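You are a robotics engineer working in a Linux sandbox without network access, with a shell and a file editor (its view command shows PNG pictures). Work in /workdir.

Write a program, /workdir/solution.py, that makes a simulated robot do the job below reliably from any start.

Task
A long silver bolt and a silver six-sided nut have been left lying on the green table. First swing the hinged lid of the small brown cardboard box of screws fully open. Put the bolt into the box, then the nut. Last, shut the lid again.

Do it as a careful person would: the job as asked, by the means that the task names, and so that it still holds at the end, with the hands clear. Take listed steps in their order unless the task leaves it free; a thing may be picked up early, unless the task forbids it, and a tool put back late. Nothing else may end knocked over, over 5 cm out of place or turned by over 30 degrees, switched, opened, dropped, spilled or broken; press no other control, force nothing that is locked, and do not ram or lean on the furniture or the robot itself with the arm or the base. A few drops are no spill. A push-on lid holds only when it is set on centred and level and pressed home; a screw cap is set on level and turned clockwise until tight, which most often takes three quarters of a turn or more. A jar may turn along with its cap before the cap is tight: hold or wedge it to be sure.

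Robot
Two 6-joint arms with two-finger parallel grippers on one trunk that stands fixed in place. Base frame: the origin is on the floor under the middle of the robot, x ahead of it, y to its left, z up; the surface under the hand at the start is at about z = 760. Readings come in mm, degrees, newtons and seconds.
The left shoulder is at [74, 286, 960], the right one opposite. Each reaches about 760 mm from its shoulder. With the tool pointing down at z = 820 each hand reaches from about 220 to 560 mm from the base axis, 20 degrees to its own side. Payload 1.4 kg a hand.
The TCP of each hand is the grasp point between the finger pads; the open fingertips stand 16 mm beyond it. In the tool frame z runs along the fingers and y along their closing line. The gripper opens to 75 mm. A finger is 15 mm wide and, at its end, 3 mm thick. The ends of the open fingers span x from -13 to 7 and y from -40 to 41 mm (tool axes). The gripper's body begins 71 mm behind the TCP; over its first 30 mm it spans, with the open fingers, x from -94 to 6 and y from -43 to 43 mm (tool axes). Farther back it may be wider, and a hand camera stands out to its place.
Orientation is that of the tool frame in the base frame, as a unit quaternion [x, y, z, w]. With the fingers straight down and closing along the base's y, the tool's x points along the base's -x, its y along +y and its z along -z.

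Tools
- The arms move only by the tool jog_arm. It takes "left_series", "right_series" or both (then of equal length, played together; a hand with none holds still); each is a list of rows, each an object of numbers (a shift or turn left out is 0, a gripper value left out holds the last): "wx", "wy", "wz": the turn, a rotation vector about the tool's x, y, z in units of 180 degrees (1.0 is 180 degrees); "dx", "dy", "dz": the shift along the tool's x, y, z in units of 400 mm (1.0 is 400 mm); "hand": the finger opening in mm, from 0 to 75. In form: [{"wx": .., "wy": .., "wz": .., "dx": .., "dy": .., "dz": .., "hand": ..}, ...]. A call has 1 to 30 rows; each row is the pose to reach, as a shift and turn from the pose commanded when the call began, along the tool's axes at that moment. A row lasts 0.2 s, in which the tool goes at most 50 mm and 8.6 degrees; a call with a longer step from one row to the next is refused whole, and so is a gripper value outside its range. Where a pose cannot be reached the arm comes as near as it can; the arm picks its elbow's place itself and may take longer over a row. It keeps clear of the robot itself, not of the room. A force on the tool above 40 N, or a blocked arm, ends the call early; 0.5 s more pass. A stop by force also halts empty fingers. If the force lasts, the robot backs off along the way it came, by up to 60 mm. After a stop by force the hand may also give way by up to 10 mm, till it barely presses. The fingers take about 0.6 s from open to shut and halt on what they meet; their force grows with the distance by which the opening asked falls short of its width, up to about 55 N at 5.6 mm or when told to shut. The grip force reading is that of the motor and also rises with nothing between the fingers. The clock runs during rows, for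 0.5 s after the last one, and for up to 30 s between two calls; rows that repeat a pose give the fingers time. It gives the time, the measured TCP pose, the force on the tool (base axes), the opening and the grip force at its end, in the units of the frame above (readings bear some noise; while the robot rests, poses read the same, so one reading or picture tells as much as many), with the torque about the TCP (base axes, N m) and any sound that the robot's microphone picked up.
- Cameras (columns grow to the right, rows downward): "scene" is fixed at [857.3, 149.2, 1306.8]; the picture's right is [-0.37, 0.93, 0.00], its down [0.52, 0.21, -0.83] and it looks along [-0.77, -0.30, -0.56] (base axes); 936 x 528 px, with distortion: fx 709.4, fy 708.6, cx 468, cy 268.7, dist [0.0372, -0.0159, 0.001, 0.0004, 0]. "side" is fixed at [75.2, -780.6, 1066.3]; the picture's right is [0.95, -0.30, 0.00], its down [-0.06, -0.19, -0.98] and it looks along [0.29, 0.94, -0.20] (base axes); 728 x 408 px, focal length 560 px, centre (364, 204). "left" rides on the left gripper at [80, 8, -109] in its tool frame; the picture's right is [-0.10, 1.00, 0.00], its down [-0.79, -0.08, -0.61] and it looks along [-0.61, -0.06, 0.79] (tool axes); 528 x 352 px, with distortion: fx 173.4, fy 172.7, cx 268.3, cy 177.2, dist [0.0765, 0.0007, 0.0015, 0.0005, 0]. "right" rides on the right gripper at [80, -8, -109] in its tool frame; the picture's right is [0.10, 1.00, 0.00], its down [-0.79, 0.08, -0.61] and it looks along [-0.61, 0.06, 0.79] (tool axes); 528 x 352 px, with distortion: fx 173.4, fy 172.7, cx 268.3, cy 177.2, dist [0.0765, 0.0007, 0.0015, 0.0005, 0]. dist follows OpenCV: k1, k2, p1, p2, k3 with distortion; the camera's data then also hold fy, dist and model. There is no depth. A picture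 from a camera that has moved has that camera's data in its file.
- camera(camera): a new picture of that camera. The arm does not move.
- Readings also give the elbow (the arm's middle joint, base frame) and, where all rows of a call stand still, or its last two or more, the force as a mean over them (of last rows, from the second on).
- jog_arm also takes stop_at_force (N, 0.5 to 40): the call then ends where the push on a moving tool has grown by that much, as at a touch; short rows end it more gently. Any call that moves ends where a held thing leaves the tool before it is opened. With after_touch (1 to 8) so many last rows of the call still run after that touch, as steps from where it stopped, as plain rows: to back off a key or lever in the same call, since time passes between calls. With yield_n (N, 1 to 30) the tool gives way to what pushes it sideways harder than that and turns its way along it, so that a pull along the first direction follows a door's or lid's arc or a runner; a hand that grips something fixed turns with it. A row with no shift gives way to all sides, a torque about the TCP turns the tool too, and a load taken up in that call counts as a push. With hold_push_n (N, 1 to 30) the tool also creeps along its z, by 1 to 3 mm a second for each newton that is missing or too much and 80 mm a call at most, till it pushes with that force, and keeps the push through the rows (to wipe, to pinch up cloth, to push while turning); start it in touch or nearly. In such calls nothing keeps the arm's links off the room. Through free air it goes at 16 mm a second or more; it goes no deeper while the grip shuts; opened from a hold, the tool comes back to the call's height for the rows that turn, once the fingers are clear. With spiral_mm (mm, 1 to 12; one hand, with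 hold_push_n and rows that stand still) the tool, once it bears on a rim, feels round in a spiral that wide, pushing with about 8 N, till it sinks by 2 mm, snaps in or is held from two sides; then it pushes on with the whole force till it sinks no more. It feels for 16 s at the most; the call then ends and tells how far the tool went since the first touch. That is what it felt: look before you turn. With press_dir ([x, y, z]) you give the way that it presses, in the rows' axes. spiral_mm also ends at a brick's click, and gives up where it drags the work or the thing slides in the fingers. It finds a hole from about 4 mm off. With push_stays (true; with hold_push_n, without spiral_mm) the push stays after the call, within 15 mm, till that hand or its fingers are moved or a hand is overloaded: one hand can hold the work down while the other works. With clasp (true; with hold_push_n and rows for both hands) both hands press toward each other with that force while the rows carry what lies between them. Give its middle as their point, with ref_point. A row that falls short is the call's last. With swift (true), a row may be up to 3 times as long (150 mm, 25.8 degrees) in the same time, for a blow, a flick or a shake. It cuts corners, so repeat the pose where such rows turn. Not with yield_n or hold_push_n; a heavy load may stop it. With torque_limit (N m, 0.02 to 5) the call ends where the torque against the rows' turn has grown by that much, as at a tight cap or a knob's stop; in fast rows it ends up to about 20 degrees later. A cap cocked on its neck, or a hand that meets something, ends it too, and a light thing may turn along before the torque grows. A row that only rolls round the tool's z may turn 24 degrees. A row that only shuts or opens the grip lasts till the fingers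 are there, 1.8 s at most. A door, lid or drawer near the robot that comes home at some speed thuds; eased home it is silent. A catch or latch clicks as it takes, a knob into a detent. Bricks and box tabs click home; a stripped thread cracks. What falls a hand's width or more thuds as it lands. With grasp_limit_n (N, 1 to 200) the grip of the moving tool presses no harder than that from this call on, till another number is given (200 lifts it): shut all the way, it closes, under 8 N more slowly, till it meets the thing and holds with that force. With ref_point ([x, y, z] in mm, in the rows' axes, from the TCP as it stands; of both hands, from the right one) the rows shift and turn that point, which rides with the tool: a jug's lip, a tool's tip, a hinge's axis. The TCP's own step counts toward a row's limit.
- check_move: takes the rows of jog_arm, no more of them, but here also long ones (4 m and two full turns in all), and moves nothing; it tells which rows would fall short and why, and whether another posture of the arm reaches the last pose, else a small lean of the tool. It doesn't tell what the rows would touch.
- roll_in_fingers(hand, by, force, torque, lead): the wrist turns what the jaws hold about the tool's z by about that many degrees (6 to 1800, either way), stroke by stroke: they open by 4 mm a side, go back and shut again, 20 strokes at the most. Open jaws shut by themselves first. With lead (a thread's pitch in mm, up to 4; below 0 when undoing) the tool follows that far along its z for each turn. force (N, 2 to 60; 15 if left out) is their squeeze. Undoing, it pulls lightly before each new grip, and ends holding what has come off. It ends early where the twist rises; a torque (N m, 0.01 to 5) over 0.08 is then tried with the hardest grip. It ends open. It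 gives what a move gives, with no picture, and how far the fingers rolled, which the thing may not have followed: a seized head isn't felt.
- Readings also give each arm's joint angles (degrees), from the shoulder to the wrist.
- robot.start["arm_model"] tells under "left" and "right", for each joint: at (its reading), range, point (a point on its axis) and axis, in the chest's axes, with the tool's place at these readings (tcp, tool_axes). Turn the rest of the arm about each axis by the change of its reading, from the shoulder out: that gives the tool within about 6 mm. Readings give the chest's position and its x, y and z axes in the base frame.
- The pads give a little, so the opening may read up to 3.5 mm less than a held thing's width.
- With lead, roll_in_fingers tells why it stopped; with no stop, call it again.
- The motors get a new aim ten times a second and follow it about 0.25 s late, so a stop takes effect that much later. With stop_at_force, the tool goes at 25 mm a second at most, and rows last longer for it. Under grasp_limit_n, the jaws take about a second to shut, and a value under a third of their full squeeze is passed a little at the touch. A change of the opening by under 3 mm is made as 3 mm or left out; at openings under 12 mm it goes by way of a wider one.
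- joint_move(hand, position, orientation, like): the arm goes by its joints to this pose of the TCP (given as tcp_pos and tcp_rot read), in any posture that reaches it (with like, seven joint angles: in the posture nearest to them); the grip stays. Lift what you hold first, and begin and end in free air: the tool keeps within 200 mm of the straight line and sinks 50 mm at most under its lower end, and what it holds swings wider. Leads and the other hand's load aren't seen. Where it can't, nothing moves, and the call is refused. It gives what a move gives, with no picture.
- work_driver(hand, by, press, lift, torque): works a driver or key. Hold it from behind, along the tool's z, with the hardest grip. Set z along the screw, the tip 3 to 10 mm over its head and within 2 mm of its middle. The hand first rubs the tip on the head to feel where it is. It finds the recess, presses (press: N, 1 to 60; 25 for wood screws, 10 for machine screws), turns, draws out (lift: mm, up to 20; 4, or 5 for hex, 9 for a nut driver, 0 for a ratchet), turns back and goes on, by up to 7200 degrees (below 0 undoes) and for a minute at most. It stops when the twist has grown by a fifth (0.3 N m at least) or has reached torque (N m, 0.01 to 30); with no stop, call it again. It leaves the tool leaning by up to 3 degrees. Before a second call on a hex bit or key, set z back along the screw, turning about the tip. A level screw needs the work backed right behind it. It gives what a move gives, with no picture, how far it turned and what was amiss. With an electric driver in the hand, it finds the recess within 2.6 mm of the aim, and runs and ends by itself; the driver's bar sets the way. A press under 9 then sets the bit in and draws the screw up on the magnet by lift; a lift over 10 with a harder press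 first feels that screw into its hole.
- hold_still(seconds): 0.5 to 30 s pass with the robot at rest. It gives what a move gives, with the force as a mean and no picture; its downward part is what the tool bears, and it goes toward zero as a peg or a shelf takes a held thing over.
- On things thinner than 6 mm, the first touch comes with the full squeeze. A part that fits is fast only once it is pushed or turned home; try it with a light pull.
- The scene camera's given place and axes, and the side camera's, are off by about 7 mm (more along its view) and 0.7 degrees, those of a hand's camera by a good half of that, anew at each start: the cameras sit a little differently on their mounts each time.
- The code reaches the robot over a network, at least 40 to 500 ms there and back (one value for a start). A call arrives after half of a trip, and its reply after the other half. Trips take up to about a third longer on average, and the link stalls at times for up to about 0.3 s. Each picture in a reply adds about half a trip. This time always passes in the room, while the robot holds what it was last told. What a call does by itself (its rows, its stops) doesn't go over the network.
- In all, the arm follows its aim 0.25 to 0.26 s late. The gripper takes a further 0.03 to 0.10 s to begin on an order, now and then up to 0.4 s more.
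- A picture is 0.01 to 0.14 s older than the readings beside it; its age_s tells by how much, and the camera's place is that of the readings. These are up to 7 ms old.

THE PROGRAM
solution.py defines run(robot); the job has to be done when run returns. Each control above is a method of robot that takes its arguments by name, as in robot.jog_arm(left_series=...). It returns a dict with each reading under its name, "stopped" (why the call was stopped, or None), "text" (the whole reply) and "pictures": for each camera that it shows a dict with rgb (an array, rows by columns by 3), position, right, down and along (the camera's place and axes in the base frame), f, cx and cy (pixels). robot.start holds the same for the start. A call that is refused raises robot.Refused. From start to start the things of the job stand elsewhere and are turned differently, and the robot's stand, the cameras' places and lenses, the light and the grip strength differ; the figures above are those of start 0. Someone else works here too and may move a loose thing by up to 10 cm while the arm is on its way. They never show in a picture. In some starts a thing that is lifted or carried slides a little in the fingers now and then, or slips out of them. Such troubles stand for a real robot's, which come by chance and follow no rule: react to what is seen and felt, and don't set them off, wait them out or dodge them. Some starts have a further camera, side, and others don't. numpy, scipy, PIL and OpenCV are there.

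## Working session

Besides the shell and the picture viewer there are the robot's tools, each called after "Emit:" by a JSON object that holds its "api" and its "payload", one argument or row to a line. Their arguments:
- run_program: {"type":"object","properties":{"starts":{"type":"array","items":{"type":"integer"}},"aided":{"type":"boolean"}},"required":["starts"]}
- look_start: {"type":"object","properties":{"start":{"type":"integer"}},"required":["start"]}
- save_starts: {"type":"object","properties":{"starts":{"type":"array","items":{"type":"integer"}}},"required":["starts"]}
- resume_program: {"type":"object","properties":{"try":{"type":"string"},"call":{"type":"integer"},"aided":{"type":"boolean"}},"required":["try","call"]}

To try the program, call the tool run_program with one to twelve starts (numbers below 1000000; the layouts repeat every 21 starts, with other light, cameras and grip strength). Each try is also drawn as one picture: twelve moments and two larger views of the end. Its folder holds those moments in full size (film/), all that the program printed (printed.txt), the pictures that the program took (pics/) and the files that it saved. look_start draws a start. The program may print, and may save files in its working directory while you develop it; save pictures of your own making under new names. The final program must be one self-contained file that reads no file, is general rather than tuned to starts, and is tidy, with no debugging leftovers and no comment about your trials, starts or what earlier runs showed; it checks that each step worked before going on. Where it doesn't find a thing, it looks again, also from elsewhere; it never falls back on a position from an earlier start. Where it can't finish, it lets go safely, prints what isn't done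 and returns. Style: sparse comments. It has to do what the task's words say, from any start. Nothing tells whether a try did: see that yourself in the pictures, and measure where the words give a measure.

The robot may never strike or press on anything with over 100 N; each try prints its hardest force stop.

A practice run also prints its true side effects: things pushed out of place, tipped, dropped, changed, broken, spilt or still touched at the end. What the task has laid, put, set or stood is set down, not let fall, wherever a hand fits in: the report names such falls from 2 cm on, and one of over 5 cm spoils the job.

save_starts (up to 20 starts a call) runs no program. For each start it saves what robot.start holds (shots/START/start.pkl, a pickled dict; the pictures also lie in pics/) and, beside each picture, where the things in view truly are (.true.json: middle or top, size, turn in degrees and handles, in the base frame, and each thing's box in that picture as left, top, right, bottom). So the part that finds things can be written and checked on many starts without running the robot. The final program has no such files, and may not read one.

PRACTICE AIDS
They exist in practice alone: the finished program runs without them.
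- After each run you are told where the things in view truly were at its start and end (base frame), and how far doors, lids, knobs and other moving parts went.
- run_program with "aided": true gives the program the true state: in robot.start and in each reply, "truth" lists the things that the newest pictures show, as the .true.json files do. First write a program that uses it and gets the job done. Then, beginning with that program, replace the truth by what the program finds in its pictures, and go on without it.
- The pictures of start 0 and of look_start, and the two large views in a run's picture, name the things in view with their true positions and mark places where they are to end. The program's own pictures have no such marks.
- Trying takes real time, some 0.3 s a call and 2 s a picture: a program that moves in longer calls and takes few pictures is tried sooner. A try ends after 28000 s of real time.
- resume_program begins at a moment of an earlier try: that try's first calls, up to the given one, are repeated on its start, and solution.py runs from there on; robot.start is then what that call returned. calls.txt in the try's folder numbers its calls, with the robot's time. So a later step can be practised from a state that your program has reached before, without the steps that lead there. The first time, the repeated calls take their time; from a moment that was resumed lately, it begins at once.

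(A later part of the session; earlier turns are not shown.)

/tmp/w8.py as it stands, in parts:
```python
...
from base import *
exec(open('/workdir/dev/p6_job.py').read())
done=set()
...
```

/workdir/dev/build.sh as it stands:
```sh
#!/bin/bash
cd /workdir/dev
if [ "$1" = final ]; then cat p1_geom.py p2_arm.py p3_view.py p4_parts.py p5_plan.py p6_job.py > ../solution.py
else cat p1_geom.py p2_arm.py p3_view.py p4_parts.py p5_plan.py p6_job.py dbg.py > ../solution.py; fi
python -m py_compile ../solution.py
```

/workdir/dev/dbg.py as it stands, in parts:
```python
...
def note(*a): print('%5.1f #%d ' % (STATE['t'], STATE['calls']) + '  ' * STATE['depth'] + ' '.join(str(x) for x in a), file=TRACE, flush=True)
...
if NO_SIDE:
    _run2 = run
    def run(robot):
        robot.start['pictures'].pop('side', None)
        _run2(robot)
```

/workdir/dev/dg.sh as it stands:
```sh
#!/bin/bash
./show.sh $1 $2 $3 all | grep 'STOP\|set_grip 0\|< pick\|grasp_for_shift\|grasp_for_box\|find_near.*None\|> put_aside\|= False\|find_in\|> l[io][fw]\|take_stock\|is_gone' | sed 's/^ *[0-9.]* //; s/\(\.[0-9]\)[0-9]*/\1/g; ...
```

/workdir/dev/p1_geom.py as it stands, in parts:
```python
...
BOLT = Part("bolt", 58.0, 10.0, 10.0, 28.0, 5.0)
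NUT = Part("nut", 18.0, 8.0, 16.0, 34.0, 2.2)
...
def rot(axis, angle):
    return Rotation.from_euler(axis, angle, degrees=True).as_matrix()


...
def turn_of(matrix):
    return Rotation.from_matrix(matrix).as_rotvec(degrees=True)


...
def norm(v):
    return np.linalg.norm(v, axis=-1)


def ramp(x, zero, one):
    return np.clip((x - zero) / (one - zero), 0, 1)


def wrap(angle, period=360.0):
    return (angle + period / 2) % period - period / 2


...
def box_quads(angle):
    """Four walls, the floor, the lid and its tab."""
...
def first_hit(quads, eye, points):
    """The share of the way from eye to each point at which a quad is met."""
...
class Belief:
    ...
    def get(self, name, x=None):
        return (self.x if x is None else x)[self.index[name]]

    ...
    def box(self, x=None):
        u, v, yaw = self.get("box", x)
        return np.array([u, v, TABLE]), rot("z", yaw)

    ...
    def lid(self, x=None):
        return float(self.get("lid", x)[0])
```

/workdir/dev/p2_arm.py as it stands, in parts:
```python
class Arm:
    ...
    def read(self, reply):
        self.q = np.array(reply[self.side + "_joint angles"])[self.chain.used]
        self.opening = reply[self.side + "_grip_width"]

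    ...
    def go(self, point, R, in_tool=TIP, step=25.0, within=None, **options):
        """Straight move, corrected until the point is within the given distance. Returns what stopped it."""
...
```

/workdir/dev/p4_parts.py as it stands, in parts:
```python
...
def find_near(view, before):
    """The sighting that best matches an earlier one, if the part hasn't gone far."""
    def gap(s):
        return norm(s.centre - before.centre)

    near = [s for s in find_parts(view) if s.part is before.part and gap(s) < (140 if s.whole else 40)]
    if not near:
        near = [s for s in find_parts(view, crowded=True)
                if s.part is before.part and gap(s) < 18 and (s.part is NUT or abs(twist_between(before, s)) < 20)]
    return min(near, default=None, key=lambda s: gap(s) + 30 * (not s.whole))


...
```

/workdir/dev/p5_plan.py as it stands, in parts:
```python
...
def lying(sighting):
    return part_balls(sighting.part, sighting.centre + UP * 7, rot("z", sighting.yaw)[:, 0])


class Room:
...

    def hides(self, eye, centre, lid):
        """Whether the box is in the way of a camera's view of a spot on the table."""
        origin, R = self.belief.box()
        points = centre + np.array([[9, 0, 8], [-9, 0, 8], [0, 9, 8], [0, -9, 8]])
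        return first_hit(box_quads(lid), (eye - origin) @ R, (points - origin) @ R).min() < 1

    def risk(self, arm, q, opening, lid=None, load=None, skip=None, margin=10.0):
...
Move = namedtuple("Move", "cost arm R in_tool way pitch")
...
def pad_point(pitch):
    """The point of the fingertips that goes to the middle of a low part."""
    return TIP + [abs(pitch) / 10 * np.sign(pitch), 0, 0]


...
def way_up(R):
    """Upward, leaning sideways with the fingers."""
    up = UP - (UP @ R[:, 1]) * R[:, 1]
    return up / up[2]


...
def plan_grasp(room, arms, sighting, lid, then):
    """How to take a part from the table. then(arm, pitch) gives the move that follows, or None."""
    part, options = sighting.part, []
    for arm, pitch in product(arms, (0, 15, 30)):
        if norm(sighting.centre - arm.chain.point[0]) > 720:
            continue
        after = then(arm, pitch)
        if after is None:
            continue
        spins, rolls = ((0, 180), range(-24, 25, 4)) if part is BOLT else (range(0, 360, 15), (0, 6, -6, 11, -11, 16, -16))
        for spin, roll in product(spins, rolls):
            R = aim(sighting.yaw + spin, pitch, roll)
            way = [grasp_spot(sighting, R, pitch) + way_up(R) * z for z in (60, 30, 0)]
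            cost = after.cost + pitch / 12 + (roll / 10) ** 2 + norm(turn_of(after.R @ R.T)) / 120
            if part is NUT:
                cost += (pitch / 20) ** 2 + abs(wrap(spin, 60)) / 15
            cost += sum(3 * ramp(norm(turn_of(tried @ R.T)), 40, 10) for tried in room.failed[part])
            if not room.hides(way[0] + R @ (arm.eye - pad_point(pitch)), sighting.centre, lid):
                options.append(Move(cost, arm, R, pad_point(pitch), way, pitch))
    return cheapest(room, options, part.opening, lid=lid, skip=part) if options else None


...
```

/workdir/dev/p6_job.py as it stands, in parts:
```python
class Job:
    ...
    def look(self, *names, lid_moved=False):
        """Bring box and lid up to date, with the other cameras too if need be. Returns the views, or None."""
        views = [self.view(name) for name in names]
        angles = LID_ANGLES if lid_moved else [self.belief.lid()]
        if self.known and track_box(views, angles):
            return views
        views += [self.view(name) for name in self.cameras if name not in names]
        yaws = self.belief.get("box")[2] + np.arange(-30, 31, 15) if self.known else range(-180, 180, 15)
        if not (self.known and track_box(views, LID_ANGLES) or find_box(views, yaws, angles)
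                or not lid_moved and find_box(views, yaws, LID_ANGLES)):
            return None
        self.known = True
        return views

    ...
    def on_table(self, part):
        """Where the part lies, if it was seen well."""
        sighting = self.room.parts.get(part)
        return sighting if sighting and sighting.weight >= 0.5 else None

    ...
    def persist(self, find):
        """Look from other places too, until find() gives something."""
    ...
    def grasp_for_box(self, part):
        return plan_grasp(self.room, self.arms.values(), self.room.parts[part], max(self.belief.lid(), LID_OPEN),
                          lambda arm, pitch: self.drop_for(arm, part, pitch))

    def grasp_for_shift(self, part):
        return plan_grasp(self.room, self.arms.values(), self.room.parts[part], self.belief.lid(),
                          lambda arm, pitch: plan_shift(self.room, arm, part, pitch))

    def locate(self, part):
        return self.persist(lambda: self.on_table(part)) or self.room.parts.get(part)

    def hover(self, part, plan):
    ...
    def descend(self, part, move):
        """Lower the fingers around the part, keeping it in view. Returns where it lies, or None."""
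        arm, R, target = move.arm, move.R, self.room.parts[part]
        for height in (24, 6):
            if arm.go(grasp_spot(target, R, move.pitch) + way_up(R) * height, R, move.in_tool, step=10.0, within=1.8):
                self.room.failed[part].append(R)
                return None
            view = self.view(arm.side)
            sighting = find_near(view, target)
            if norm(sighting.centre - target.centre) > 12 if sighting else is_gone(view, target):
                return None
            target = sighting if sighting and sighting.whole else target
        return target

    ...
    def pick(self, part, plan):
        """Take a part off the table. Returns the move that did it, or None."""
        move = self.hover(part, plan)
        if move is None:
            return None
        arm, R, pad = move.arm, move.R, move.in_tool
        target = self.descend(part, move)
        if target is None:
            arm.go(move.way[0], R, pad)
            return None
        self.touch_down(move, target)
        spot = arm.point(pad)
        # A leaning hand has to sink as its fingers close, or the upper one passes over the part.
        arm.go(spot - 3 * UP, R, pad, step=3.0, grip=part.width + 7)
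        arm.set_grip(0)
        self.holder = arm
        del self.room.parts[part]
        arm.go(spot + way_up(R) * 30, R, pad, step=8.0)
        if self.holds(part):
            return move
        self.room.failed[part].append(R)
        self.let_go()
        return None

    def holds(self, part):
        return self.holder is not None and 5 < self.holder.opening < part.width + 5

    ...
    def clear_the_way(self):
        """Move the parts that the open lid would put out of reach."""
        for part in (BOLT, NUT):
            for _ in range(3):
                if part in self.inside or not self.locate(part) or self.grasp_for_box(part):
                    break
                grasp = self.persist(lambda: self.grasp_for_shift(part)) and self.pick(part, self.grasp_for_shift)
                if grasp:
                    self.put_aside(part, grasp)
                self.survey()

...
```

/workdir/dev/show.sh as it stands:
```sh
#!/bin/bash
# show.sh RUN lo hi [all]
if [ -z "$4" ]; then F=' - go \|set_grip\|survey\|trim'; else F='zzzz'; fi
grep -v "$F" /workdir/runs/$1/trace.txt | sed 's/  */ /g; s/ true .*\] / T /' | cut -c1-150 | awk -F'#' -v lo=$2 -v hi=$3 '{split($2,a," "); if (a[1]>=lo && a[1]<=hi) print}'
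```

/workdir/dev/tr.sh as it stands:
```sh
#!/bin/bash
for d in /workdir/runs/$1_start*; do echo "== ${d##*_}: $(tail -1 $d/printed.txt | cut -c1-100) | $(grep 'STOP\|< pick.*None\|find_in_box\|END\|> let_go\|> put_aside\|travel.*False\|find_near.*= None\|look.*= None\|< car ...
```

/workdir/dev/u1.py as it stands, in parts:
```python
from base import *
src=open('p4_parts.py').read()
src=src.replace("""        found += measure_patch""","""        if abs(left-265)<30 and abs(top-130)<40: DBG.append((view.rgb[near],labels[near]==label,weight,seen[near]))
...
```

View /tmp/a.png

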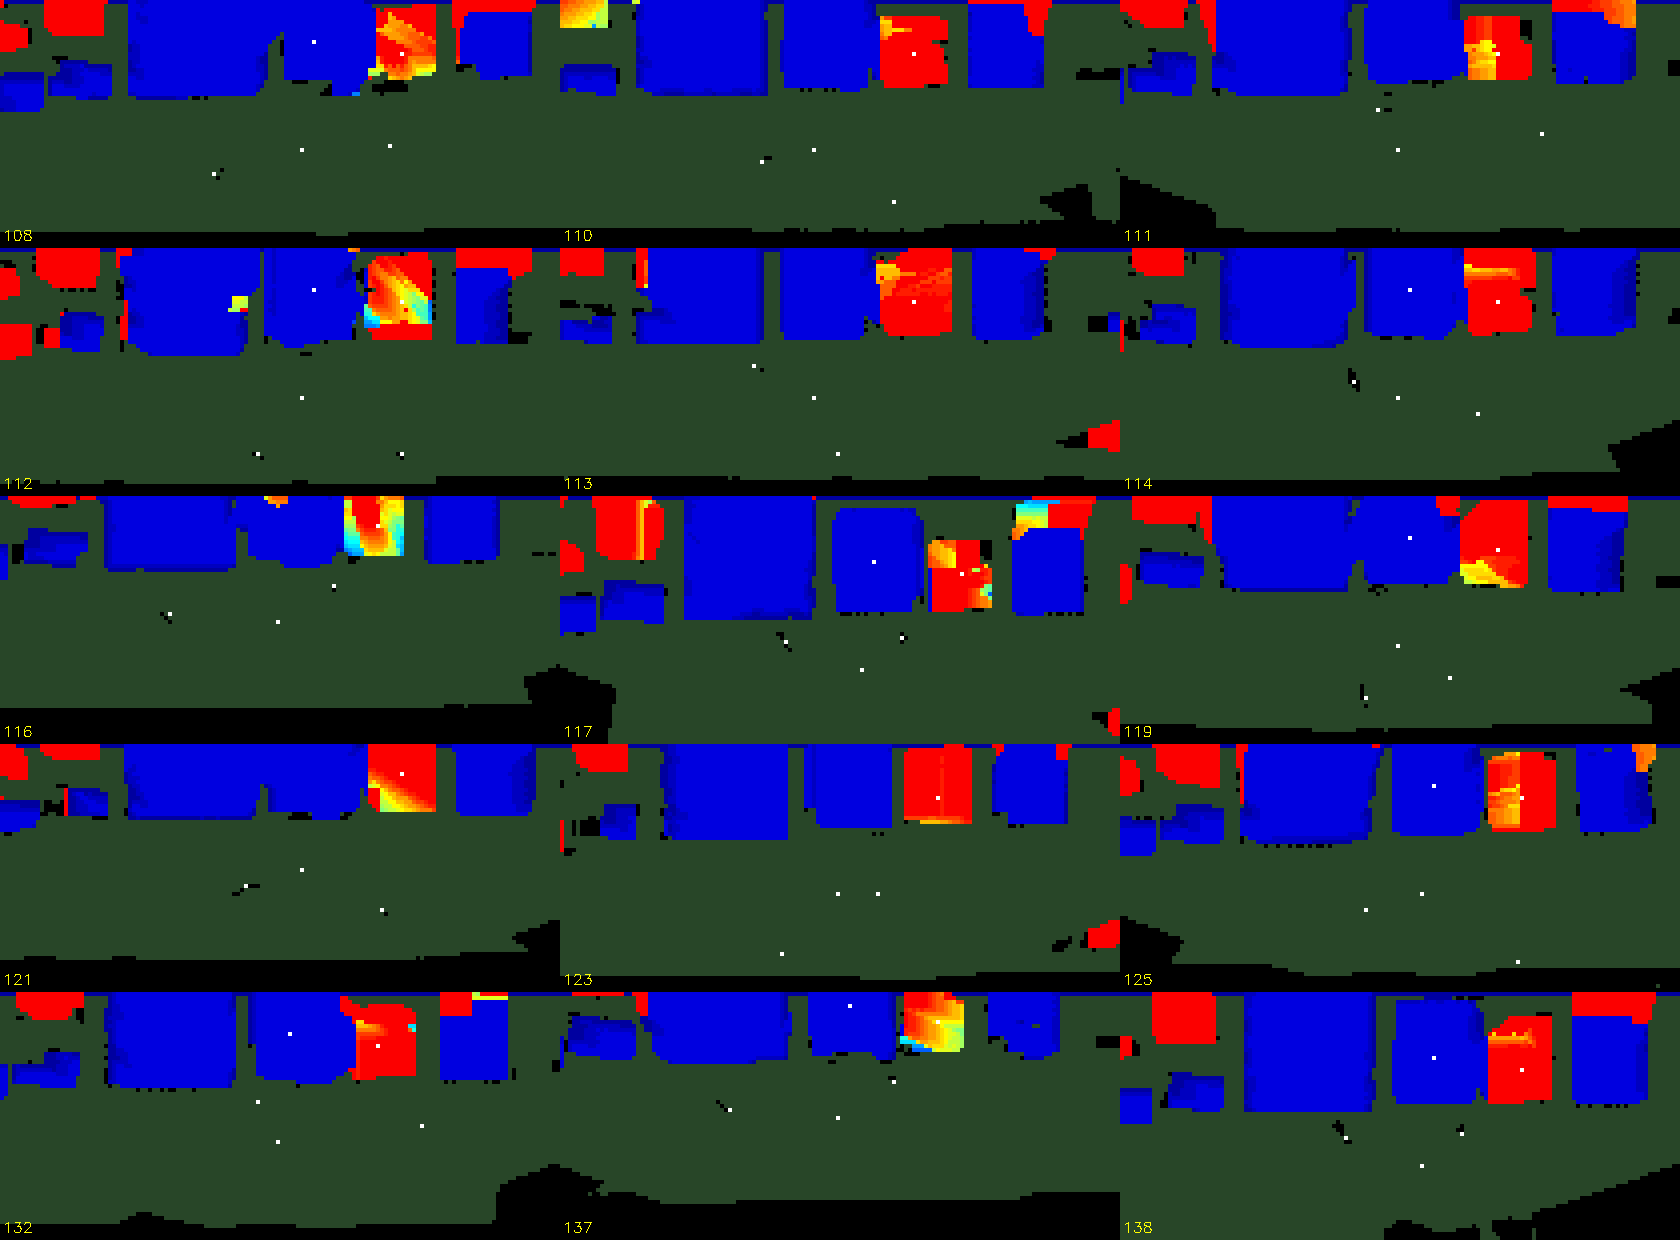

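```bash
cd /workdir/dev; python - <<'E'
def sub(f,a,b):
    s=open(f).read(); assert s.count(a)==1,(f,a,s.count(a)); open(f,'w').write(s.replace(a,b))
sub('p4_parts.py','''    return min(near, default=None, key=lambda s: gap(s) + 30 * (not s.whole))
''','''    best = min(near, default=None, key=lambda s: gap(s) + 30 * (not s.whole))
    if best and best.part is BOLT and not best.whole:
        # A partly hidden bolt shows its line, but not how far along that it lies.
        axis = rot("z", best.yaw)[:, 0]
        return best._replace(centre=best.centre + axis * np.clip((before.centre - best.centre) @ axis, -16, 16))
    return best
''')
sub('p5_plan.py','''    def hides(self, eye, centre, lid):
        """Whether the box is in the way of a camera's view of a spot on the table."""
        origin, R = self.belief.box()
        points = centre + np.array([[9, 0, 8], [-9, 0, 8], [0, 9, 8], [0, -9, 8]])
        return first_hit(box_quads(lid), (eye - origin) @ R, (points - origin) @ R).min() < 1
''','''    def hidden_shares(self, eyes, sighting, lid):
        """How much of a part the box hides from each viewpoint."""
        (origin, R), quads = self.belief.box(), box_quads(lid)
        points = (lying(sighting)[:, None, :3] + [[9, 0, 0], [-9, 0, 0], [0, 9, 0], [0, -9, 0]]).reshape(-1, 3)
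        return np.array([(first_hit(quads, (eye - origin) @ R, (points - origin) @ R) < 1).mean() for eye in eyes])
''')
sub('p5_plan.py','''            cost = after.cost + pitch / 12 + (roll / 10) ** 2 + norm(turn_of(after.R @ R.T)) / 120
            if part is NUT:
                cost += (pitch / 20) ** 2 + abs(wrap(spin, 60)) / 15
            cost += sum(3 * ramp(norm(turn_of(tried @ R.T)), 40, 10) for tried in room.failed[part])
            if not room.hides(way[0] + R @ (arm.eye - pad_point(pitch)), sighting.centre, lid):
                options.append(Move(cost, arm, R, pad_point(pitch), way, pitch))
''','''            hidden = room.hidden_shares(way + R @ (arm.eye - pad_point(pitch)), sighting, lid)
            cost = after.cost + pitch / 12 + norm(turn_of(after.R @ R.T)) / 120 + 2 * hidden.sum()
            cost += (roll / 10) ** 2 if part is BOLT else (abs(roll) / 10 + pitch / 20) ** 2 + abs(wrap(spin, 60)) / 15
            cost += sum(3 * ramp(norm(turn_of(tried @ R.T)), 40, 10) for tried in room.failed[part])
            if hidden[0] < 0.2:
                options.append(Move(cost, arm, R, pad_point(pitch), way, pitch))
''')
sub('p6_job.py','''        return self.persist(lambda: self.on_table(part)) or self.room.parts.get(part)
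''','''        self.persist(lambda: (self.on_table(part) and self.room.parts[part].whole) or None)
        return self.room.parts.get(part)
''')
sub('p6_job.py','''                self.room.failed[part].append(R)
                return None
            view''','''                return None
            view''')
sub('p6_job.py','''        if target is None:
            arm.go(move.way[0], R, pad)
''','''        if target is None:
            self.room.failed[part].append(R)
            arm.go(move.way[0], R, pad)
''')
sub('p6_job.py','''        del self.room.parts[part]
        arm.go(spot + way_up(R) * 30, R, pad, step=8.0)
        if self.holds(part):
            return move
''','''        arm.go(spot + way_up(R) * 30, R, pad, step=8.0)
        if self.holds(part):
            del self.room.parts[part]
            return move
''')
E
cat /tmp/w8.py
```

```text
import sys,glob; sys.path.insert(0,'/workdir/dev')
from base import *
exec(open('/workdir/dev/p6_job.py').read())
done=set()
def br(m):
    if m is None: return 'NONE'
    q=m.arm.solve(np.array(m.way),np.array([m.R]*len(m.way)),m.in_tool)[0]
    return '%.1f %s y%.0f p%d r%.0f e%.0f'%(m.cost,m.arm.side[0],np.degrees(np.arctan2(-m.R[1,0],-m.R[0,0])),m.pitch,np.degrees(np.arcsin(m.R[2,1])),q[:,2].min())
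for path in sorted(glob.glob('/workdir/runs/01[1-5]_start*/log.pkl'))[::-1]:
    n=int(path.split('start')[1].split('/')[0])
    if n%21 in done: continue
    done.add(n%21)
    it=replay(path); ev=[next(it) for _ in range(9)]
    e,B,arms,_=ev[-1]
    j=Job.__new__(Job); j.belief,j.arms,j.room,j.inside,j.sightings,j.empty=B,arms,Room(B),{},[],[]
    for x in ev[:8]: x[3].belief=B; x[3].arm=arms.get(x[3].name)
    j.take_stock([x[3] for x in ev[:8]])
    out=['L%d box %.0f'%(n%21,B.get('box')[0]),'open '+br(plan_opening(j.room,arms.values(),0)),'shut '+br(plan_shutting(j.room,arms.values(),115))]
    for part in(BOLT,NUT):
        if part not in j.room.parts: out.append('unseen'); continue
        g=j.grasp_for_box(part)
        out.append(part.name+' '+(br(g)+' drop '+br(j.drop_for(g.arm,part,g.pitch)) if g else 'SHIFT '+br(j.grasp_for_shift(part))))
        j.room.parts.pop(part); j.inside[part]=15
    print(' | '.join(out),flush=True)
```

```bash
cd /workdir/dev; time python /tmp/w8.py
```

```text
L20 box 430 | open -0.5 r y90 p0 r-55 e103 | shut 1.5 r y90 p30 r0 e58 | bolt 2.7 l y-33 p15 r0 e94 drop 1.0 l y-90 p15 r0 e54 | nut 1.0 r y85 p0 r0 e131 drop 1.0 r y90 p0 r0 e71
L18 box 425 | open -0.0 r y91 p0 r-55 e94 | shut 1.5 r y91 p30 r0 e49 | bolt 1.3 l y-58 p0 r0 e106 drop 1.0 l y-89 p0 r0 e50 | nut 3.2 r y-66 p0 r6 e97 drop 1.0 r y91 p0 r0 e59
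L16 box 470 | open -0.5 r y90 p0 r-55 e95 | shut 2.2 r y90 p45 r0 e54 | bolt 2.8 r y118 p15 r-4 e47 drop 1.0 r y90 p15 r0 e60 | nut 1.0 r y89 p0 r0 e106 drop 1.0 r y90 p0 r0 e55
L14 box 427 | open -0.0 r y90 p0 r-55 e91 | shut 1.6 l y-90 p30 r0 e48 | bolt 2.0 l y5 p0 r-4 e104 drop 1.0 l y-90 p0 r0 e51 | nut 1.3 r y129 p0 r0 e105 drop 1.0 r y90 p0 r0 e57
L12 box 377 | open 0.8 r y90 p0 r-45 e102 | shut 0.8 r y90 p15 r0 e63 | bolt 2.0 l y30 p0 r0 e75 drop 1.0 l y-90 p0 r0 e51 | nut 10.3 r y-64 p0 r16 e109 drop 1.0 r y90 p0 r0 e86
L11 box 471 | open -0.0 r y90 p0 r-55 e82 | shut 2.6 l y-90 p45 r0 e45 | bolt 2.7 l y36 p0 r0 e71 drop 1.6 l y-90 p0 r8 e46 | nut 5.9 r y-91 p0 r16 e84 drop 1.3 r y90 p0 r-8 e51
L9 box 420 | open -0.0 r y90 p0 r-55 e94 | shut 1.5 l y-90 p30 r0 e51 | bolt 4.5 l y24 p0 r-16 e89 drop 1.0 l y-90 p0 r0 e53 | nut 1.1 r y78 p0 r0 e97 drop 1.0 r y90 p0 r0 e61
L8 box 423 | open -0.5 l y-90 p0 r55 e104 | shut 1.5 l y-90 p30 r0 e61 | bolt 2.4 l y61 p0 r-4 e80 drop 1.0 l y-90 p0 r0 e69 | nut 1.4 r y88 p0 r0 e82 drop 1.3 r y90 p0 r-8 e51
L7 box 425 | open -0.5 r y90 p0 r-55 e104 | shut 1.5 r y90 p30 r0 e60 | bolt 1.8 l y-110 p0 r0 e98 drop 1.7 l y-90 p0 r8 e45 | nut 1.2 r y67 p0 r0 e124 drop 1.0 r y90 p0 r0 e73
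L6 box 420 | open -0.0 l y-90 p0 r55 e94 | shut 1.5 l y-90 p30 r0 e53 | bolt SHIFT 2.0 l y-70 p15 r0 e51 | nut 1.5 r y68 p0 r-6 e95 drop 1.0 r y90 p0 r0 e58
L5 box 430 | open -0.5 l y-90 p0 r55 e103 | shut 1.5 l y-90 p30 r0 e58 | bolt 4.1 l y-55 p30 r0 e119 drop 1.3 l y-90 p30 r0 e94 | nut 1.6 r y66 p0 r0 e102 drop 1.4 r y90 p0 r-8 e48
L3 box 425 | open -0.5 r y90 p0 r-55 e105 | shut 1.5 r y90 p0 r-10 e46 | bolt 2.9 l y-15 p15 r0 e111 drop 1.0 l y-90 p15 r0 e55 | nut 1.1 r y108 p0 r0 e99 drop 1.0 r y90 p0 r0 e73
L2 box 479 | open -0.5 l y-90 p0 r55 e93 | shut 2.3 l y-90 p45 r0 e49 | bolt 1.7 l y-43 p0 r0 e103 drop 1.3 l y-90 p0 r8 e62 | nut 2.8 r y107 p0 r0 e92 drop 2.6 r y90 p0 r-8 e45
L1 box 415 | open -0.4 l y-89 p0 r55 e105 | shut 1.2 l y-89 p15 r0 e45 | bolt 1.4 l y-123 p0 r0 e95 drop 1.0 l y-89 p0 r0 e71 | nut 1.4 r y87 p0 r0 e101 drop 1.3 r y91 p0 r-8 e56
L0 box 416 | open -0.4 r y90 p0 r-55 e105 | shut 1.3 r y90 p0 r-10 e48 | bolt 1.4 l y-96 p0 r0 e95 drop 1.3 l y-90 p0 r8 e50 | nut 1.0 r y94 p0 r0 e128 drop 1.0 r y90 p0 r0 e74
L17 box 427 | open -0.5 r y90 p0 r-55 e103 | shut 1.5 r y90 p30 r0 e59 | bolt 2.5 l y2 p0 r0 e85 drop 1.6 l y-90 p0 r8 e46 | nut 1.1 r y71 p0 r0 e110 drop 1.0 r y90 p0 r0 e71
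L15 box 424 | open -0.5 r y90 p0 r-55 e104 | shut 1.5 r y90 p30 r0 e60 | bolt 1.9 l y-139 p0 r0 e110 drop 1.5 l y-90 p0 r8 e47 | nut 1.1 r y80 p0 r0 e110 drop 1.0 r y90 p0 r0 e72
L13 box 424 | open -0.5 l y-90 p0 r55 e104 | shut 1.5 l y-90 p30 r0 e61 | bolt 1.5 l y-25 p0 r0 e98 drop 1.0 l y-90 p0 r0 e69 | nut 2.8 r y106 p0 r0 e69 drop 1.3 r y90 p0 r-8 e52
L10 box 429 | open -0.0 r y90 p0 r-55 e92 | shut 1.6 r y90 p30 r0 e47 | bolt 1.7 l y-10 p0 r0 e105 drop 1.0 l y-90 p0 r0 e49 | nut 1.0 r y86 p0 r0 e110 drop 1.0 r y90 p0 r0 e57
L19 box 425 | open -0.0 l y-90 p0 r55 e93 | shut 1.5 l y-90 p30 r0 e50 | bolt 1.8 l y2 p0 r0 e110 drop 1.0 l y-90 p0 r0 e53 | nut 2.1 r y2 p0 r6 e85 drop 1.0 r y90 p0 r0 e57
real	0m51.698s
user	0m58.082s
sys	0m0.504s
```

```bash
cd /workdir/dev; python - <<'E'
def sub(f,a,b):
    s=open(f).read(); assert s.count(a)==1,(f,a,s.count(a)); open(f,'w').write(s.replace(a,b))
sub('p6_job.py','''        """Move the parts that the open lid would put out of reach."""
        for part in (BOLT, NUT):
            for _ in range(3):
                if part in self.inside or not self.locate(part) or self.grasp_for_box(part):
                    break
                grasp = self.persist(lambda: self.grasp_for_shift(part)) and self.pick(part, self.grasp_for_shift)
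''','''        """Move the parts that would be hard to take beside the open lid."""
        for part in (BOLT, NUT):
            for _ in range(3):
                if part in self.inside or not self.locate(part):
                    break
                direct = self.grasp_for_box(part)
                if direct and (direct.cost < 7 or direct.cost < 2 + (self.grasp_for_shift(part) or direct).cost):
                    break
                grasp = self.persist(lambda: self.grasp_for_shift(part)) and self.pick(part, self.grasp_for_shift)
''')
E
./build.sh; grep -n NO_SIDE dbg.py
```

```text
79:NO_SIDE = True
80:if NO_SIDE:
```

Emit:
{"api": "run_program", "payload": {
  "starts": [117,132,138,137,111,114],
  "aided": true
}}

```text
start 117: the program ran to its end; ended at 227 s after 135 calls; force stops 0; side effects: none; picture: runs/018_start117/film.png
truly, at the start (base frame, mm): screw box lid middle [379.0, -50.0, 811.0], turned to -0.0 degrees (shut 0.0, open 115.0); spare bolt middle [443.0, 107.0, 769.0], turned -153.0 degrees; box of screws top [380.0, -50.0, 761.0], turned -90.0 degrees; spare nut middle [452.0, -131.0, 764.0], turned 129.0 degrees; box of screws middle [380.0, -50.0, 785.0], turned -90.0 degrees; gauge zero key middle [519.0, -250.0, 921.0], slid to -0.0 (shut 0.0, open 2.0); orange gauge lifter middle [538.0, -225.0, 828.0], slid to -0.0 (shut 0.0, open 20.0); small steel-top scale tare button middle [514.0, -130.0, 779.0], slid to -0.0 (shut 0.0, open 2.0); thickness gauge middle [575.0, -250.0, 855.0], turned -90.0 degrees; small steel-top scale middle [600.0, -75.0, 769.0], turned -90.0 degrees
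truly, at the end (base frame, mm): screw box lid middle [379.0, -50.0, 811.0], turned to -0.0 degrees (shut 0.0, open 115.0); spare bolt middle [378.0, -35.0, 770.0], turned 87.0 degrees; box of screws top [380.0, -50.0, 761.0], turned -90.0 degrees; spare nut middle [380.0, -82.0, 769.0], turned -149.0 degrees; gauge zero key middle [519.0, -250.0, 921.0], slid to -0.0 (shut 0.0, open 2.0); orange gauge lifter middle [538.0, -225.0, 828.0], slid to -0.0 (shut 0.0, open 20.0); lot card middle [535.0, 410.0, 760.0], turned -97.0 degrees; thickness gauge middle [575.0, -250.0, 855.0], turned -90.0 degrees; box of screws middle [380.0, -50.0, 785.0], turned -90.0 degrees; small steel-top scale tare button middle [514.0, -130.0, 779.0], slid to -0.0 (shut 0.0, open 2.0); insulating tape strip middle [502.0, 515.0, 763.0], turned -90.0 degrees; tape liner plate middle [513.0, 538.0, 761.0], turned -90.0 degrees; blue tester clamp middle [614.0, -461.0, 816.0], turned to 61.9 degrees (shut 0.0, open 62.0); insulating tape strip middle [502.0, 561.0, 763.0], turned -90.0 degrees; ink pad middle [664.0, 420.0, 767.0], turned -90.0 degrees; rubber stamp middle [615.0, 545.0, 799.0], turned -76.0 degrees
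truly, parts that move: screw box lid turns from 0 (shut) to 115 (open) degrees: -0 at the start, -0 to 117.4 on the way, -0 at the end; gauge zero key slides from 0 (shut) to 2 (open) mm: -0 at the start, -0 to -0 on the way, -0 at the end; orange gauge lifter slides from 0 (shut) to 20 (open) mm: -0 at the start, -0 to -0 on the way, -0 at the end; small steel-top scale tare button slides from 0 (shut) to 2 (open) mm: -0 at the start, -0 to -0 on the way, -0 at the end; blue tester clamp turns from 0 (shut) to 62 (open) degrees: 61.9 at the start, 61.9 to 61.9 on the way, 61.9 at the end; tester power switch turns from -22 (shut) to 22 (open) degrees: 22 at the start, 22 to 22 on the way, 22 at the end
Done: the bolt and the nut are in the box, and its lid is shut.

start 132: the program ran to its end; ended at 237 s after 131 calls; force stops 0; side effects: none; picture: runs/018_start132/film.png
truly, at the start (base frame, mm): screw box lid middle [429.0, 0.0, 811.0], turned to -0.0 degrees (shut 0.0, open 115.0); spare bolt middle [511.0, 43.0, 769.0], turned -77.0 degrees; spare nut middle [467.0, -284.0, 764.0], turned -41.0 degrees; box of screws middle [430.0, 0.0, 785.0], turned -90.0 degrees; gauge zero key middle [569.0, -200.0, 921.0], slid to -0.0 (shut 0.0, open 2.0); orange gauge lifter middle [588.0, -175.0, 828.0], slid to -0.0 (shut 0.0, open 20.0); small steel-top scale tare button middle [564.0, -80.0, 779.0], slid to -0.0 (shut 0.0, open 2.0); thickness gauge middle [625.0, -200.0, 855.0], turned -90.0 degrees; small steel-top scale middle [650.0, -25.0, 769.0], turned -90.0 degrees
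truly, at the end (base frame, mm): screw box lid middle [430.0, 0.0, 811.0], turned to -0.0 degrees (shut 0.0, open 115.0); spare bolt middle [428.0, 13.0, 770.0], turned -90.0 degrees; spare nut middle [430.0, -31.0, 772.0], turned -26.0 degrees; gauge zero key middle [569.0, -200.0, 921.0], slid to -0.0 (shut 0.0, open 2.0); orange gauge lifter middle [588.0, -175.0, 828.0], slid to -0.0 (shut 0.0, open 20.0); lot card middle [585.0, 460.0, 760.0], turned -97.0 degrees; thickness gauge middle [625.0, -200.0, 855.0], turned -90.0 degrees; box of screws middle [431.0, 0.0, 785.0], turned -90.0 degrees; blue tester clamp middle [664.0, -411.0, 816.0], turned to 61.9 degrees (shut 0.0, open 62.0); small steel-top scale tare button middle [564.0, -80.0, 779.0], slid to -0.0 (shut 0.0, open 2.0); insulating tape strip middle [552.0, 565.0, 763.0], turned -90.0 degrees; tester power switch middle [687.0, -328.0, 801.0], turned to 22.0 degrees (shut -22.0, open 22.0); tape liner plate middle [563.0, 588.0, 761.0], turned -90.0 degrees; insulating tape strip middle [552.0, 611.0, 763.0], turned -90.0 degrees; cell tray middle [705.0, 225.0, 766.0], turned -90.0 degrees
truly, parts that move: screw box lid turns from 0 (shut) to 115 (open) degrees: -0 at the start, -0 to 115.5 on the way, -0 at the end; gauge zero key slides from 0 (shut) to 2 (open) mm: -0 at the start, -0 to -0 on the way, -0 at the end; orange gauge lifter slides from 0 (shut) to 20 (open) mm: -0 at the start, -0 to -0 on the way, -0 at the end; small steel-top scale tare button slides from 0 (shut) to 2 (open) mm: -0 at the start, -0 to -0 on the way, -0 at the end; blue tester clamp turns from 0 (shut) to 62 (open) degrees: 61.9 at the start, 61.9 to 61.9 on the way, 61.9 at the end; tester power switch turns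 from -22 (shut) to 22 (open) degrees: 22 at the start, 22 to 22 on the way, 22 at the end; cell tabs turns from 0 (shut) to 20 (open) degrees: -0 at the start, -0 to -0 on the way, -0 at the end; top pedestal drawer slides from 0 (shut) to 455 (open) mm: 0 at the start, 0 to 0 on the way, 0 at the end
Done: the bolt and the nut are in the box, and its lid is shut.

start 138: the program ran to its end; ended at 212 s after 125 calls; force stops 0; side effects: none; picture: runs/018_start138/film.png
truly, at the start (base frame, mm): screw box lid middle [379.0, -50.0, 811.0], turned to -0.0 degrees (shut 0.0, open 115.0); spare bolt middle [443.0, 107.0, 769.0], turned -153.0 degrees; spare nut middle [452.0, -131.0, 764.0], turned 129.0 degrees; box of screws middle [380.0, -50.0, 785.0], turned -90.0 degrees; gauge zero key middle [519.0, -250.0, 921.0], slid to -0.0 (shut 0.0, open 2.0); orange gauge lifter middle [538.0, -225.0, 828.0], slid to -0.0 (shut 0.0, open 20.0); small steel-top scale tare button middle [514.0, -130.0, 779.0], slid to -0.0 (shut 0.0, open 2.0); thickness gauge middle [575.0, -250.0, 855.0], turned -90.0 degrees; small steel-top scale middle [600.0, -75.0, 769.0], turned -90.0 degrees; cell tray middle [655.0, 175.0, 766.0], turned -90.0 degrees; lot card middle [535.0, 410.0, 760.0], turned -97.0 degrees
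truly, at the end (base frame, mm): screw box lid middle [379.0, -50.0, 811.0], turned to -0.0 degrees (shut 0.0, open 115.0); spare bolt middle [382.0, -34.0, 770.0], turned 94.0 degrees; spare nut middle [379.0, -84.0, 771.0], turned 151.0 degrees; gauge zero key middle [519.0, -250.0, 921.0], slid to -0.0 (shut 0.0, open 2.0); orange gauge lifter middle [538.0, -225.0, 828.0], slid to -0.0 (shut 0.0, open 20.0); lot card middle [535.0, 410.0, 760.0], turned -97.0 degrees; thickness gauge middle [575.0, -250.0, 855.0], turned -90.0 degrees; box of screws middle [380.0, -50.0, 785.0], turned -90.0 degrees; small steel-top scale tare button middle [514.0, -130.0, 779.0], slid to -0.0 (shut 0.0, open 2.0); insulating tape strip middle [502.0, 515.0, 763.0], turned -90.0 degrees; tape liner plate middle [513.0, 538.0, 761.0], turned -90.0 degrees; blue tester clamp middle [614.0, -461.0, 816.0], turned to 61.9 degrees (shut 0.0, open 62.0); insulating tape strip middle [502.0, 561.0, 763.0], turned -90.0 degrees; tester power switch middle [637.0, -378.0, 801.0], turned to 22.0 degrees (shut -22.0, open 22.0); ink pad middle [664.0, 420.0, 767.0], turned -90.0 degrees; cell tray middle [655.0, 175.0, 766.0], turned -90.0 degrees
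truly, parts that move: screw box lid turns from 0 (shut) to 115 (open) degrees: -0 at the start, -0 to 115.5 on the way, -0 at the end; gauge zero key slides from 0 (shut) to 2 (open) mm: -0 at the start, -0 to -0 on the way, -0 at the end; orange gauge lifter slides from 0 (shut) to 20 (open) mm: -0 at the start, -0 to -0 on the way, -0 at the end; small steel-top scale tare button slides from 0 (shut) to 2 (open) mm: -0 at the start, -0 to -0 on the way, -0 at the end; blue tester clamp turns from 0 (shut) to 62 (open) degrees: 61.9 at the start, 61.9 to 61.9 on the way, 61.9 at the end; tester power switch turns from -22 (shut) to 22 (open) degrees: 22 at the start, 22 to 22 on the way, 22 at the end
Done: the bolt and the nut are in the box, and its lid is shut.

start 137: the program ran to its end; ended at 174 s after 101 calls; force stops 0; side effects: none; picture: runs/018_start137/film.png
truly, at the start (base frame, mm): screw box lid middle [479.0, 0.0, 811.0], turned to -0.0 degrees (shut 0.0, open 115.0); spare bolt middle [492.0, 219.0, 769.0], turned 41.0 degrees; spare nut middle [553.0, -113.0, 764.0], turned -91.0 degrees; box of screws middle [480.0, 0.0, 785.0], turned -90.0 degrees; gauge zero key middle [619.0, -200.0, 921.0], slid to -0.0 (shut 0.0, open 2.0); small steel-top scale tare button middle [614.0, -80.0, 779.0], slid to -0.0 (shut 0.0, open 2.0); orange gauge lifter middle [638.0, -175.0, 828.0], slid to -0.0 (shut 0.0, open 20.0)
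truly, at the end (base frame, mm): screw box lid middle [479.0, 0.0, 811.0], turned to -0.0 degrees (shut 0.0, open 115.0); spare bolt middle [486.0, 15.0, 770.0], turned -93.0 degrees; spare nut middle [483.0, -26.0, 769.0], turned 85.0 degrees; gauge zero key middle [619.0, -200.0, 921.0], slid to -0.0 (shut 0.0, open 2.0); orange gauge lifter middle [638.0, -175.0, 828.0], slid to -0.0 (shut 0.0, open 20.0); box of screws middle [480.0, 0.0, 785.0], turned -90.0 degrees; lot card middle [635.0, 460.0, 760.0], turned -97.0 degrees; thickness gauge middle [675.0, -200.0, 855.0], turned -90.0 degrees; insulating tape strip middle [602.0, 565.0, 763.0], turned -90.0 degrees; small steel-top scale tare button middle [614.0, -80.0, 779.0], slid to -0.0 (shut 0.0, open 2.0); blue tester clamp middle [714.0, -411.0, 816.0], turned to 61.9 degrees (shut 0.0, open 62.0)
truly, parts that move: screw box lid turns from 0 (shut) to 115 (open) degrees: -0 at the start, -0 to 116.4 on the way, -0 at the end; gauge zero key slides from 0 (shut) to 2 (open) mm: -0 at the start, -0 to -0 on the way, -0 at the end; small steel-top scale tare button slides from 0 (shut) to 2 (open) mm: -0 at the start, -0 to -0 on the way, -0 at the end; orange gauge lifter slides from 0 (shut) to 20 (open) mm: -0 at the start, -0 to -0 on the way, -0 at the end; tester power switch turns from -22 (shut) to 22 (open) degrees: 22 at the start, 22 to 22 on the way, 22 at the end; top pedestal drawer slides from 0 (shut) to 455 (open) mm: 0 at the start, 0 to 0 on the way, 0 at the end; blue tester clamp turns from 0 (shut) to 62 (open) degrees: 61.9 at the start, 61.9 to 61.9 on the way, 61.9 at the end
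Done: the bolt and the nut are in the box, and its lid is shut.

start 111: the program ran to its end; ended at 171 s after 118 calls; force stops 0; side effects: none; picture: runs/018_start111/film.png
truly, at the start (base frame, mm): screw box lid middle [429.0, 0.0, 811.0], turned to -0.0 degrees (shut 0.0, open 115.0); spare bolt middle [511.0, 43.0, 769.0], turned -77.0 degrees; box of screws top [430.0, 0.0, 761.0], turned -90.0 degrees; spare nut middle [467.0, -284.0, 764.0], turned -41.0 degrees; box of screws middle [430.0, 0.0, 785.0], turned -90.0 degrees; gauge zero key middle [569.0, -200.0, 921.0], slid to -0.0 (shut 0.0, open 2.0); orange gauge lifter middle [588.0, -175.0, 828.0], slid to -0.0 (shut 0.0, open 20.0); small steel-top scale tare button middle [564.0, -80.0, 779.0], slid to -0.0 (shut 0.0, open 2.0); thickness gauge middle [625.0, -200.0, 855.0], turned -90.0 degrees; small steel-top scale middle [650.0, -25.0, 769.0], turned -90.0 degrees
truly, at the end (base frame, mm): screw box lid middle [431.0, -1.0, 811.0], turned to -0.0 degrees (shut 0.0, open 115.0); spare bolt middle [429.0, 13.0, 770.0], turned -94.0 degrees; box of screws top [432.0, -1.0, 761.0], turned -90.0 degrees; spare nut middle [430.0, -33.0, 770.0], turned -30.0 degrees; gauge zero key middle [569.0, -200.0, 921.0], slid to -0.0 (shut 0.0, open 2.0); orange gauge lifter middle [588.0, -175.0, 828.0], slid to -0.0 (shut 0.0, open 20.0); lot card middle [585.0, 460.0, 760.0], turned -97.0 degrees; thickness gauge middle [625.0, -200.0, 855.0], turned -90.0 degrees; box of screws middle [432.0, -1.0, 785.0], turned -90.0 degrees; blue tester clamp middle [664.0, -411.0, 816.0], turned to 61.9 degrees (shut 0.0, open 62.0); small steel-top scale tare button middle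 [564.0, -80.0, 779.0], slid to -0.0 (shut 0.0, open 2.0); insulating tape strip middle [552.0, 565.0, 763.0], turned -90.0 degrees; tester power switch middle [687.0, -328.0, 801.0], turned to 22.0 degrees (shut -22.0, open 22.0); tape liner plate middle [563.0, 588.0, 761.0], turned -90.0 degrees; insulating tape strip middle [552.0, 611.0, 763.0], turned -90.0 degrees; cell tray middle [705.0, 225.0, 766.0], turned -90.0 degrees
truly, parts that move: screw box lid turns from 0 (shut) to 115 (open) degrees: -0 at the start, -0 to 115.1 on the way, -0 at the end; gauge zero key slides from 0 (shut) to 2 (open) mm: -0 at the start, -0 to -0 on the way, -0 at the end; orange gauge lifter slides from 0 (shut) to 20 (open) mm: -0 at the start, -0 to -0 on the way, -0 at the end; small steel-top scale tare button slides from 0 (shut) to 2 (open) mm: -0 at the start, -0 to -0 on the way, -0 at the end; blue tester clamp turns from 0 (shut) to 62 (open) degrees: 61.9 at the start, 61.9 to 61.9 on the way, 61.9 at the end; tester power switch turns from -22 (shut) to 22 (open) degrees: 22 at the start, 22 to 22 on the way, 22 at the end; cell tabs turns from 0 (shut) to 20 (open) degrees: -0 at the start, -0 to -0 on the way, -0 at the end
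Done: the bolt and the nut are in the box, and its lid is shut.

start 114: the program ran to its end; ended at 168 s after 100 calls; force stops 0; side effects: none; picture: runs/018_start114/film.png
truly, at the start (base frame, mm): screw box lid middle [429.0, 0.0, 811.0], turned to -0.0 degrees (shut 0.0, open 115.0); spare bolt middle [467.0, 89.0, 769.0], turned -159.0 degrees; box of screws top [430.0, 0.0, 761.0], turned -90.0 degrees; spare nut middle [404.0, -161.0, 764.0], turned -101.0 degrees; gauge zero key middle [569.0, -200.0, 921.0], slid to -0.0 (shut 0.0, open 2.0); box of screws middle [430.0, 0.0, 785.0], turned -90.0 degrees; orange gauge lifter middle [588.0, -175.0, 828.0], slid to -0.0 (shut 0.0, open 20.0); small steel-top scale tare button middle [564.0, -80.0, 779.0], slid to -0.0 (shut 0.0, open 2.0); thickness gauge middle [625.0, -200.0, 855.0], turned -90.0 degrees; small steel-top scale middle [650.0, -25.0, 769.0], turned -90.0 degrees
truly, at the end (base frame, mm): screw box lid middle [429.0, 0.0, 811.0], turned to -0.0 degrees (shut 0.0, open 115.0); spare bolt middle [433.0, 20.0, 770.0], turned 94.0 degrees; box of screws top [430.0, 0.0, 761.0], turned -90.0 degrees; spare nut middle [431.0, -30.0, 772.0], turned -89.0 degrees; gauge zero key middle [569.0, -200.0, 921.0], slid to -0.0 (shut 0.0, open 2.0); orange gauge lifter middle [588.0, -175.0, 828.0], slid to -0.0 (shut 0.0, open 20.0); thickness gauge middle [625.0, -200.0, 855.0], turned -90.0 degrees; lot card middle [585.0, 460.0, 760.0], turned -97.0 degrees; blue tester clamp middle [664.0, -411.0, 816.0], turned to 61.9 degrees (shut 0.0, open 62.0); box of screws middle [430.0, 0.0, 785.0], turned -90.0 degrees; small steel-top scale tare button middle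 [564.0, -80.0, 779.0], slid to -0.0 (shut 0.0, open 2.0); insulating tape strip middle [552.0, 565.0, 763.0], turned -90.0 degrees; tape liner plate middle [563.0, 588.0, 761.0], turned -90.0 degrees; insulating tape strip middle [552.0, 611.0, 763.0], turned -90.0 degrees; cell tray middle [705.0, 225.0, 766.0], turned -90.0 degrees
truly, parts that move: screw box lid turns from 0 (shut) to 115 (open) degrees: -0 at the start, -0 to 114.6 on the way, -0 at the end; gauge zero key slides from 0 (shut) to 2 (open) mm: -0 at the start, -0 to -0 on the way, -0 at the end; orange gauge lifter slides from 0 (shut) to 20 (open) mm: -0 at the start, -0 to -0 on the way, -0 at the end; small steel-top scale tare button slides from 0 (shut) to 2 (open) mm: -0 at the start, -0 to -0 on the way, -0 at the end; blue tester clamp turns from 0 (shut) to 62 (open) degrees: 61.9 at the start, 61.9 to 61.9 on the way, 61.9 at the end
Done: the bolt and the nut are in the box, and its lid is shut.
```

```bash
cd /workdir/dev; ./tr.sh 018; for s in 117 132 138; do echo "-- $s"; ./dg.sh 018_start$s 0 300 | grep -v stock; done
```

```text
== start111: Done: the bolt and the nut are in the box, and its lid is shut. | #11 - find_near left bolt[482.9 58. ] yaw 107 w1.0 = None |#11 < pick = None |#62 {'bolt': 13.0} score [0.89, 0.80] |#102 {'bolt': 10.0} score [0.92, 0.69] |#118 END worst screw 15.0 [('bolt', [429.0, 13.0, 770.0], -94.0, 0), ('nut', [430.0, -33.0, 770.0], -30.0, 30)]| lifts 1 lowers 1
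== start114: Done: the bolt and the nut are in the box, and its lid is shut. | #53 {'bolt': 18.0} score [0.87, 0.68] |#82 {'bolt': 18.0, 'nut': -29.0} score [0.79, 1.0] |#100 END worst screw 15.0 [('bolt', [433.0, 20.0, 770.0], 94.0, 0), ('nut', [431.0, -30.0, 772.0], -89.0, 8)]| lifts 1 lowers 1
== start117: Done: the bolt and the nut are in the box, and its lid is shut. | #27 > put_aside nut Move(2.9 right yaw 8 pitch 15 roll 0)|#32 > let_go |#90 {'bolt': 7.0} score [0.95, 0.72] |#118 {'bolt': 12.0} score [0.93, 0.62] |#135 END worst screw 28.0 [('bolt', [378.0, -35.0, 770.0], 87.0, 0), ('nut', [380.0, -82.0, 769.0], -149.0, 35)]| lifts 1 lowers 1
== start132: Done: the bolt and the nut are in the box, and its lid is shut. | #23 > put_aside bolt Move(3.1 left yaw -75 pitch 30 roll -3)|#30 > let_go |#87 {'bolt': 11.0} score [0.92, 0.73] |#115 {'bolt': 21.0, 'nut': -32.0} score [0.94, 0.93] |#131 END worst screw 17.0 [('bolt', [428.0, 13.0, 770.0], -90.0, 0), ('nut', [430.0, -31.0, 772.0], -26.0, 15)]| lifts 1 lowers 1
== start137: Done: the bolt and the nut are in the box, and its lid is shut. | #55 {'bolt': 17.0} score [0.91, 0.62] |#85 {'bolt': 22.0} score [0.91, 0.50] |#101 END worst screw 12.0 [('bolt', [486.0, 15.0, 770.0], -93.0, 0), ('nut', [483.0, -26.0, 769.0], 85.0, 24)]| lifts 1 lowers 1
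== start138: Done: the bolt and the nut are in the box, and its lid is shut. | #20 > put_aside nut Move(2.7 right yaw 67 pitch 15 roll 0)|#26 > let_go |#79 {'bolt': 9.0} score [0.89, 0.62] |#109 {'bolt': 15.0, 'nut': -33.0} score [0.92, 0.93] |#125 END worst screw 10.0 [('bolt', [382.0, -34.0, 770.0], 94.0, 0), ('nut', [379.0, -84.0, 771.0], 151.0, 5)]| lifts 1 lowers 1
-- 117
#5 box bolt = Move(2.2 left y24 p0 r-4) 
#5 box nut = None 
#5 shift nut = Move(2.9 right y9 p15 r0) 
#26 set_grip 0 = None w 15.1 
#27 < pick = Move(2.9 right y8 p15 r0) 
#27 > put_aside nut Move(2.9 right y8 p15 r0)
#36 box nut = Move(3.0 right y118 p15 r0) 
#36 > lift_lid 
#61 box bolt = Move(2.7 left y24 p0 r-4) 
#78 set_grip 0 = None w 8.4 
#79 < pick = Move(2.7 left y27 p0 r-4) 
#90 find_in_box left = {'bolt': 7.0} score [0.9, 0.7] 
#94 box nut = Move(1.5 right y61 p0 r0) 
#106 set_grip 0 = None w 15.4 
#107 < pick = Move(1.5 right y60 p0 r0) 
#118 find_in_box right = {'bolt': 12.0} score [0.9, 0.6] 
#118 peer nut = False 
#122 > lower_lid 
-- 132
#5 box bolt = None 
#5 shift bolt = Move(3.1 left y-80 p30 r-3) 
#22 set_grip 0 = None w 8.4 
#23 < pick = Move(3.1 left y-75 p30 r-3) 
#23 > put_aside bolt Move(3.1 left y-75 p30 r-3)
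#34 box bolt = Move(1.2 left y-63 p0 r0) 
#34 box nut = Move(2.9 right y80 p15 r0) 
#34 > lift_lid 
#55 box bolt = Move(1.2 left y-64 p0 r0) 
#59 box bolt = Move(1.2 left y-61 p0 r0) 
#75 set_grip 0 = None w 8.4 
#76 < pick = Move(1.2 left y-60 p0 r0) 
#87 find_in_box left = {'bolt': 11.0} score [0.9, 0.7] 
#91 box nut = Move(1.1 right y81 p0 r0) 
#103 set_grip 0 = None w 15.5 
#104 < pick = Move(1.1 right y80 p0 r0) 
#115 find_in_box right = {'bolt': 21.0, 'nut': -32.0} score [0.9, 0.9] 
#119 > lower_lid 
-- 138
#5 box bolt = Move(2.3 left y33 p0 r-4) 
#5 box nut = None 
#5 shift nut = Move(2.7 right y71 p15 r0) 
#19 set_grip 0 = None w 15.1 
#20 < pick = Move(2.7 right y67 p15 r0) 
#20 > put_aside nut Move(2.7 right y67 p15 r0)
#30 box nut = Move(3.0 right y61 p15 r0) 
#30 > lift_lid 
#53 box bolt = Move(2.5 left y33 p0 r-4) 
#66 set_grip 0 = None w 8.6 
#67 < pick = Move(2.5 left y28 p0 r-4) 
#79 find_in_box left = {'bolt': 9.0} score [0.8, 0.6] 
#83 box nut = Move(1.2 right y62 p0 r0) 
#95 set_grip 0 = None w 15.3 
#96 < pick = Move(1.2 right y61 p0 r0) 
#109 find_in_box right = {'bolt': 15.0, 'nut': -33.0} score [0.9, 0.9] 
#113 > lower_lid 
```

```bash
cd /workdir/dev; python - <<'E'
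s=open('dbg.py').read()
i=s.index('NO_SIDE = True')
s=s[:i]+'''_run2 = run
def run(robot):
    if int(robot.start['left_tcp_pos'][0] * 10) % 2: robot.start['pictures'].pop('side', None)
    note('CAMERAS', list(robot.start['pictures']))
    _run2(robot)
'''
open('dbg.py','w').write(s)
E
./build.sh
```

```text
(no output)
```

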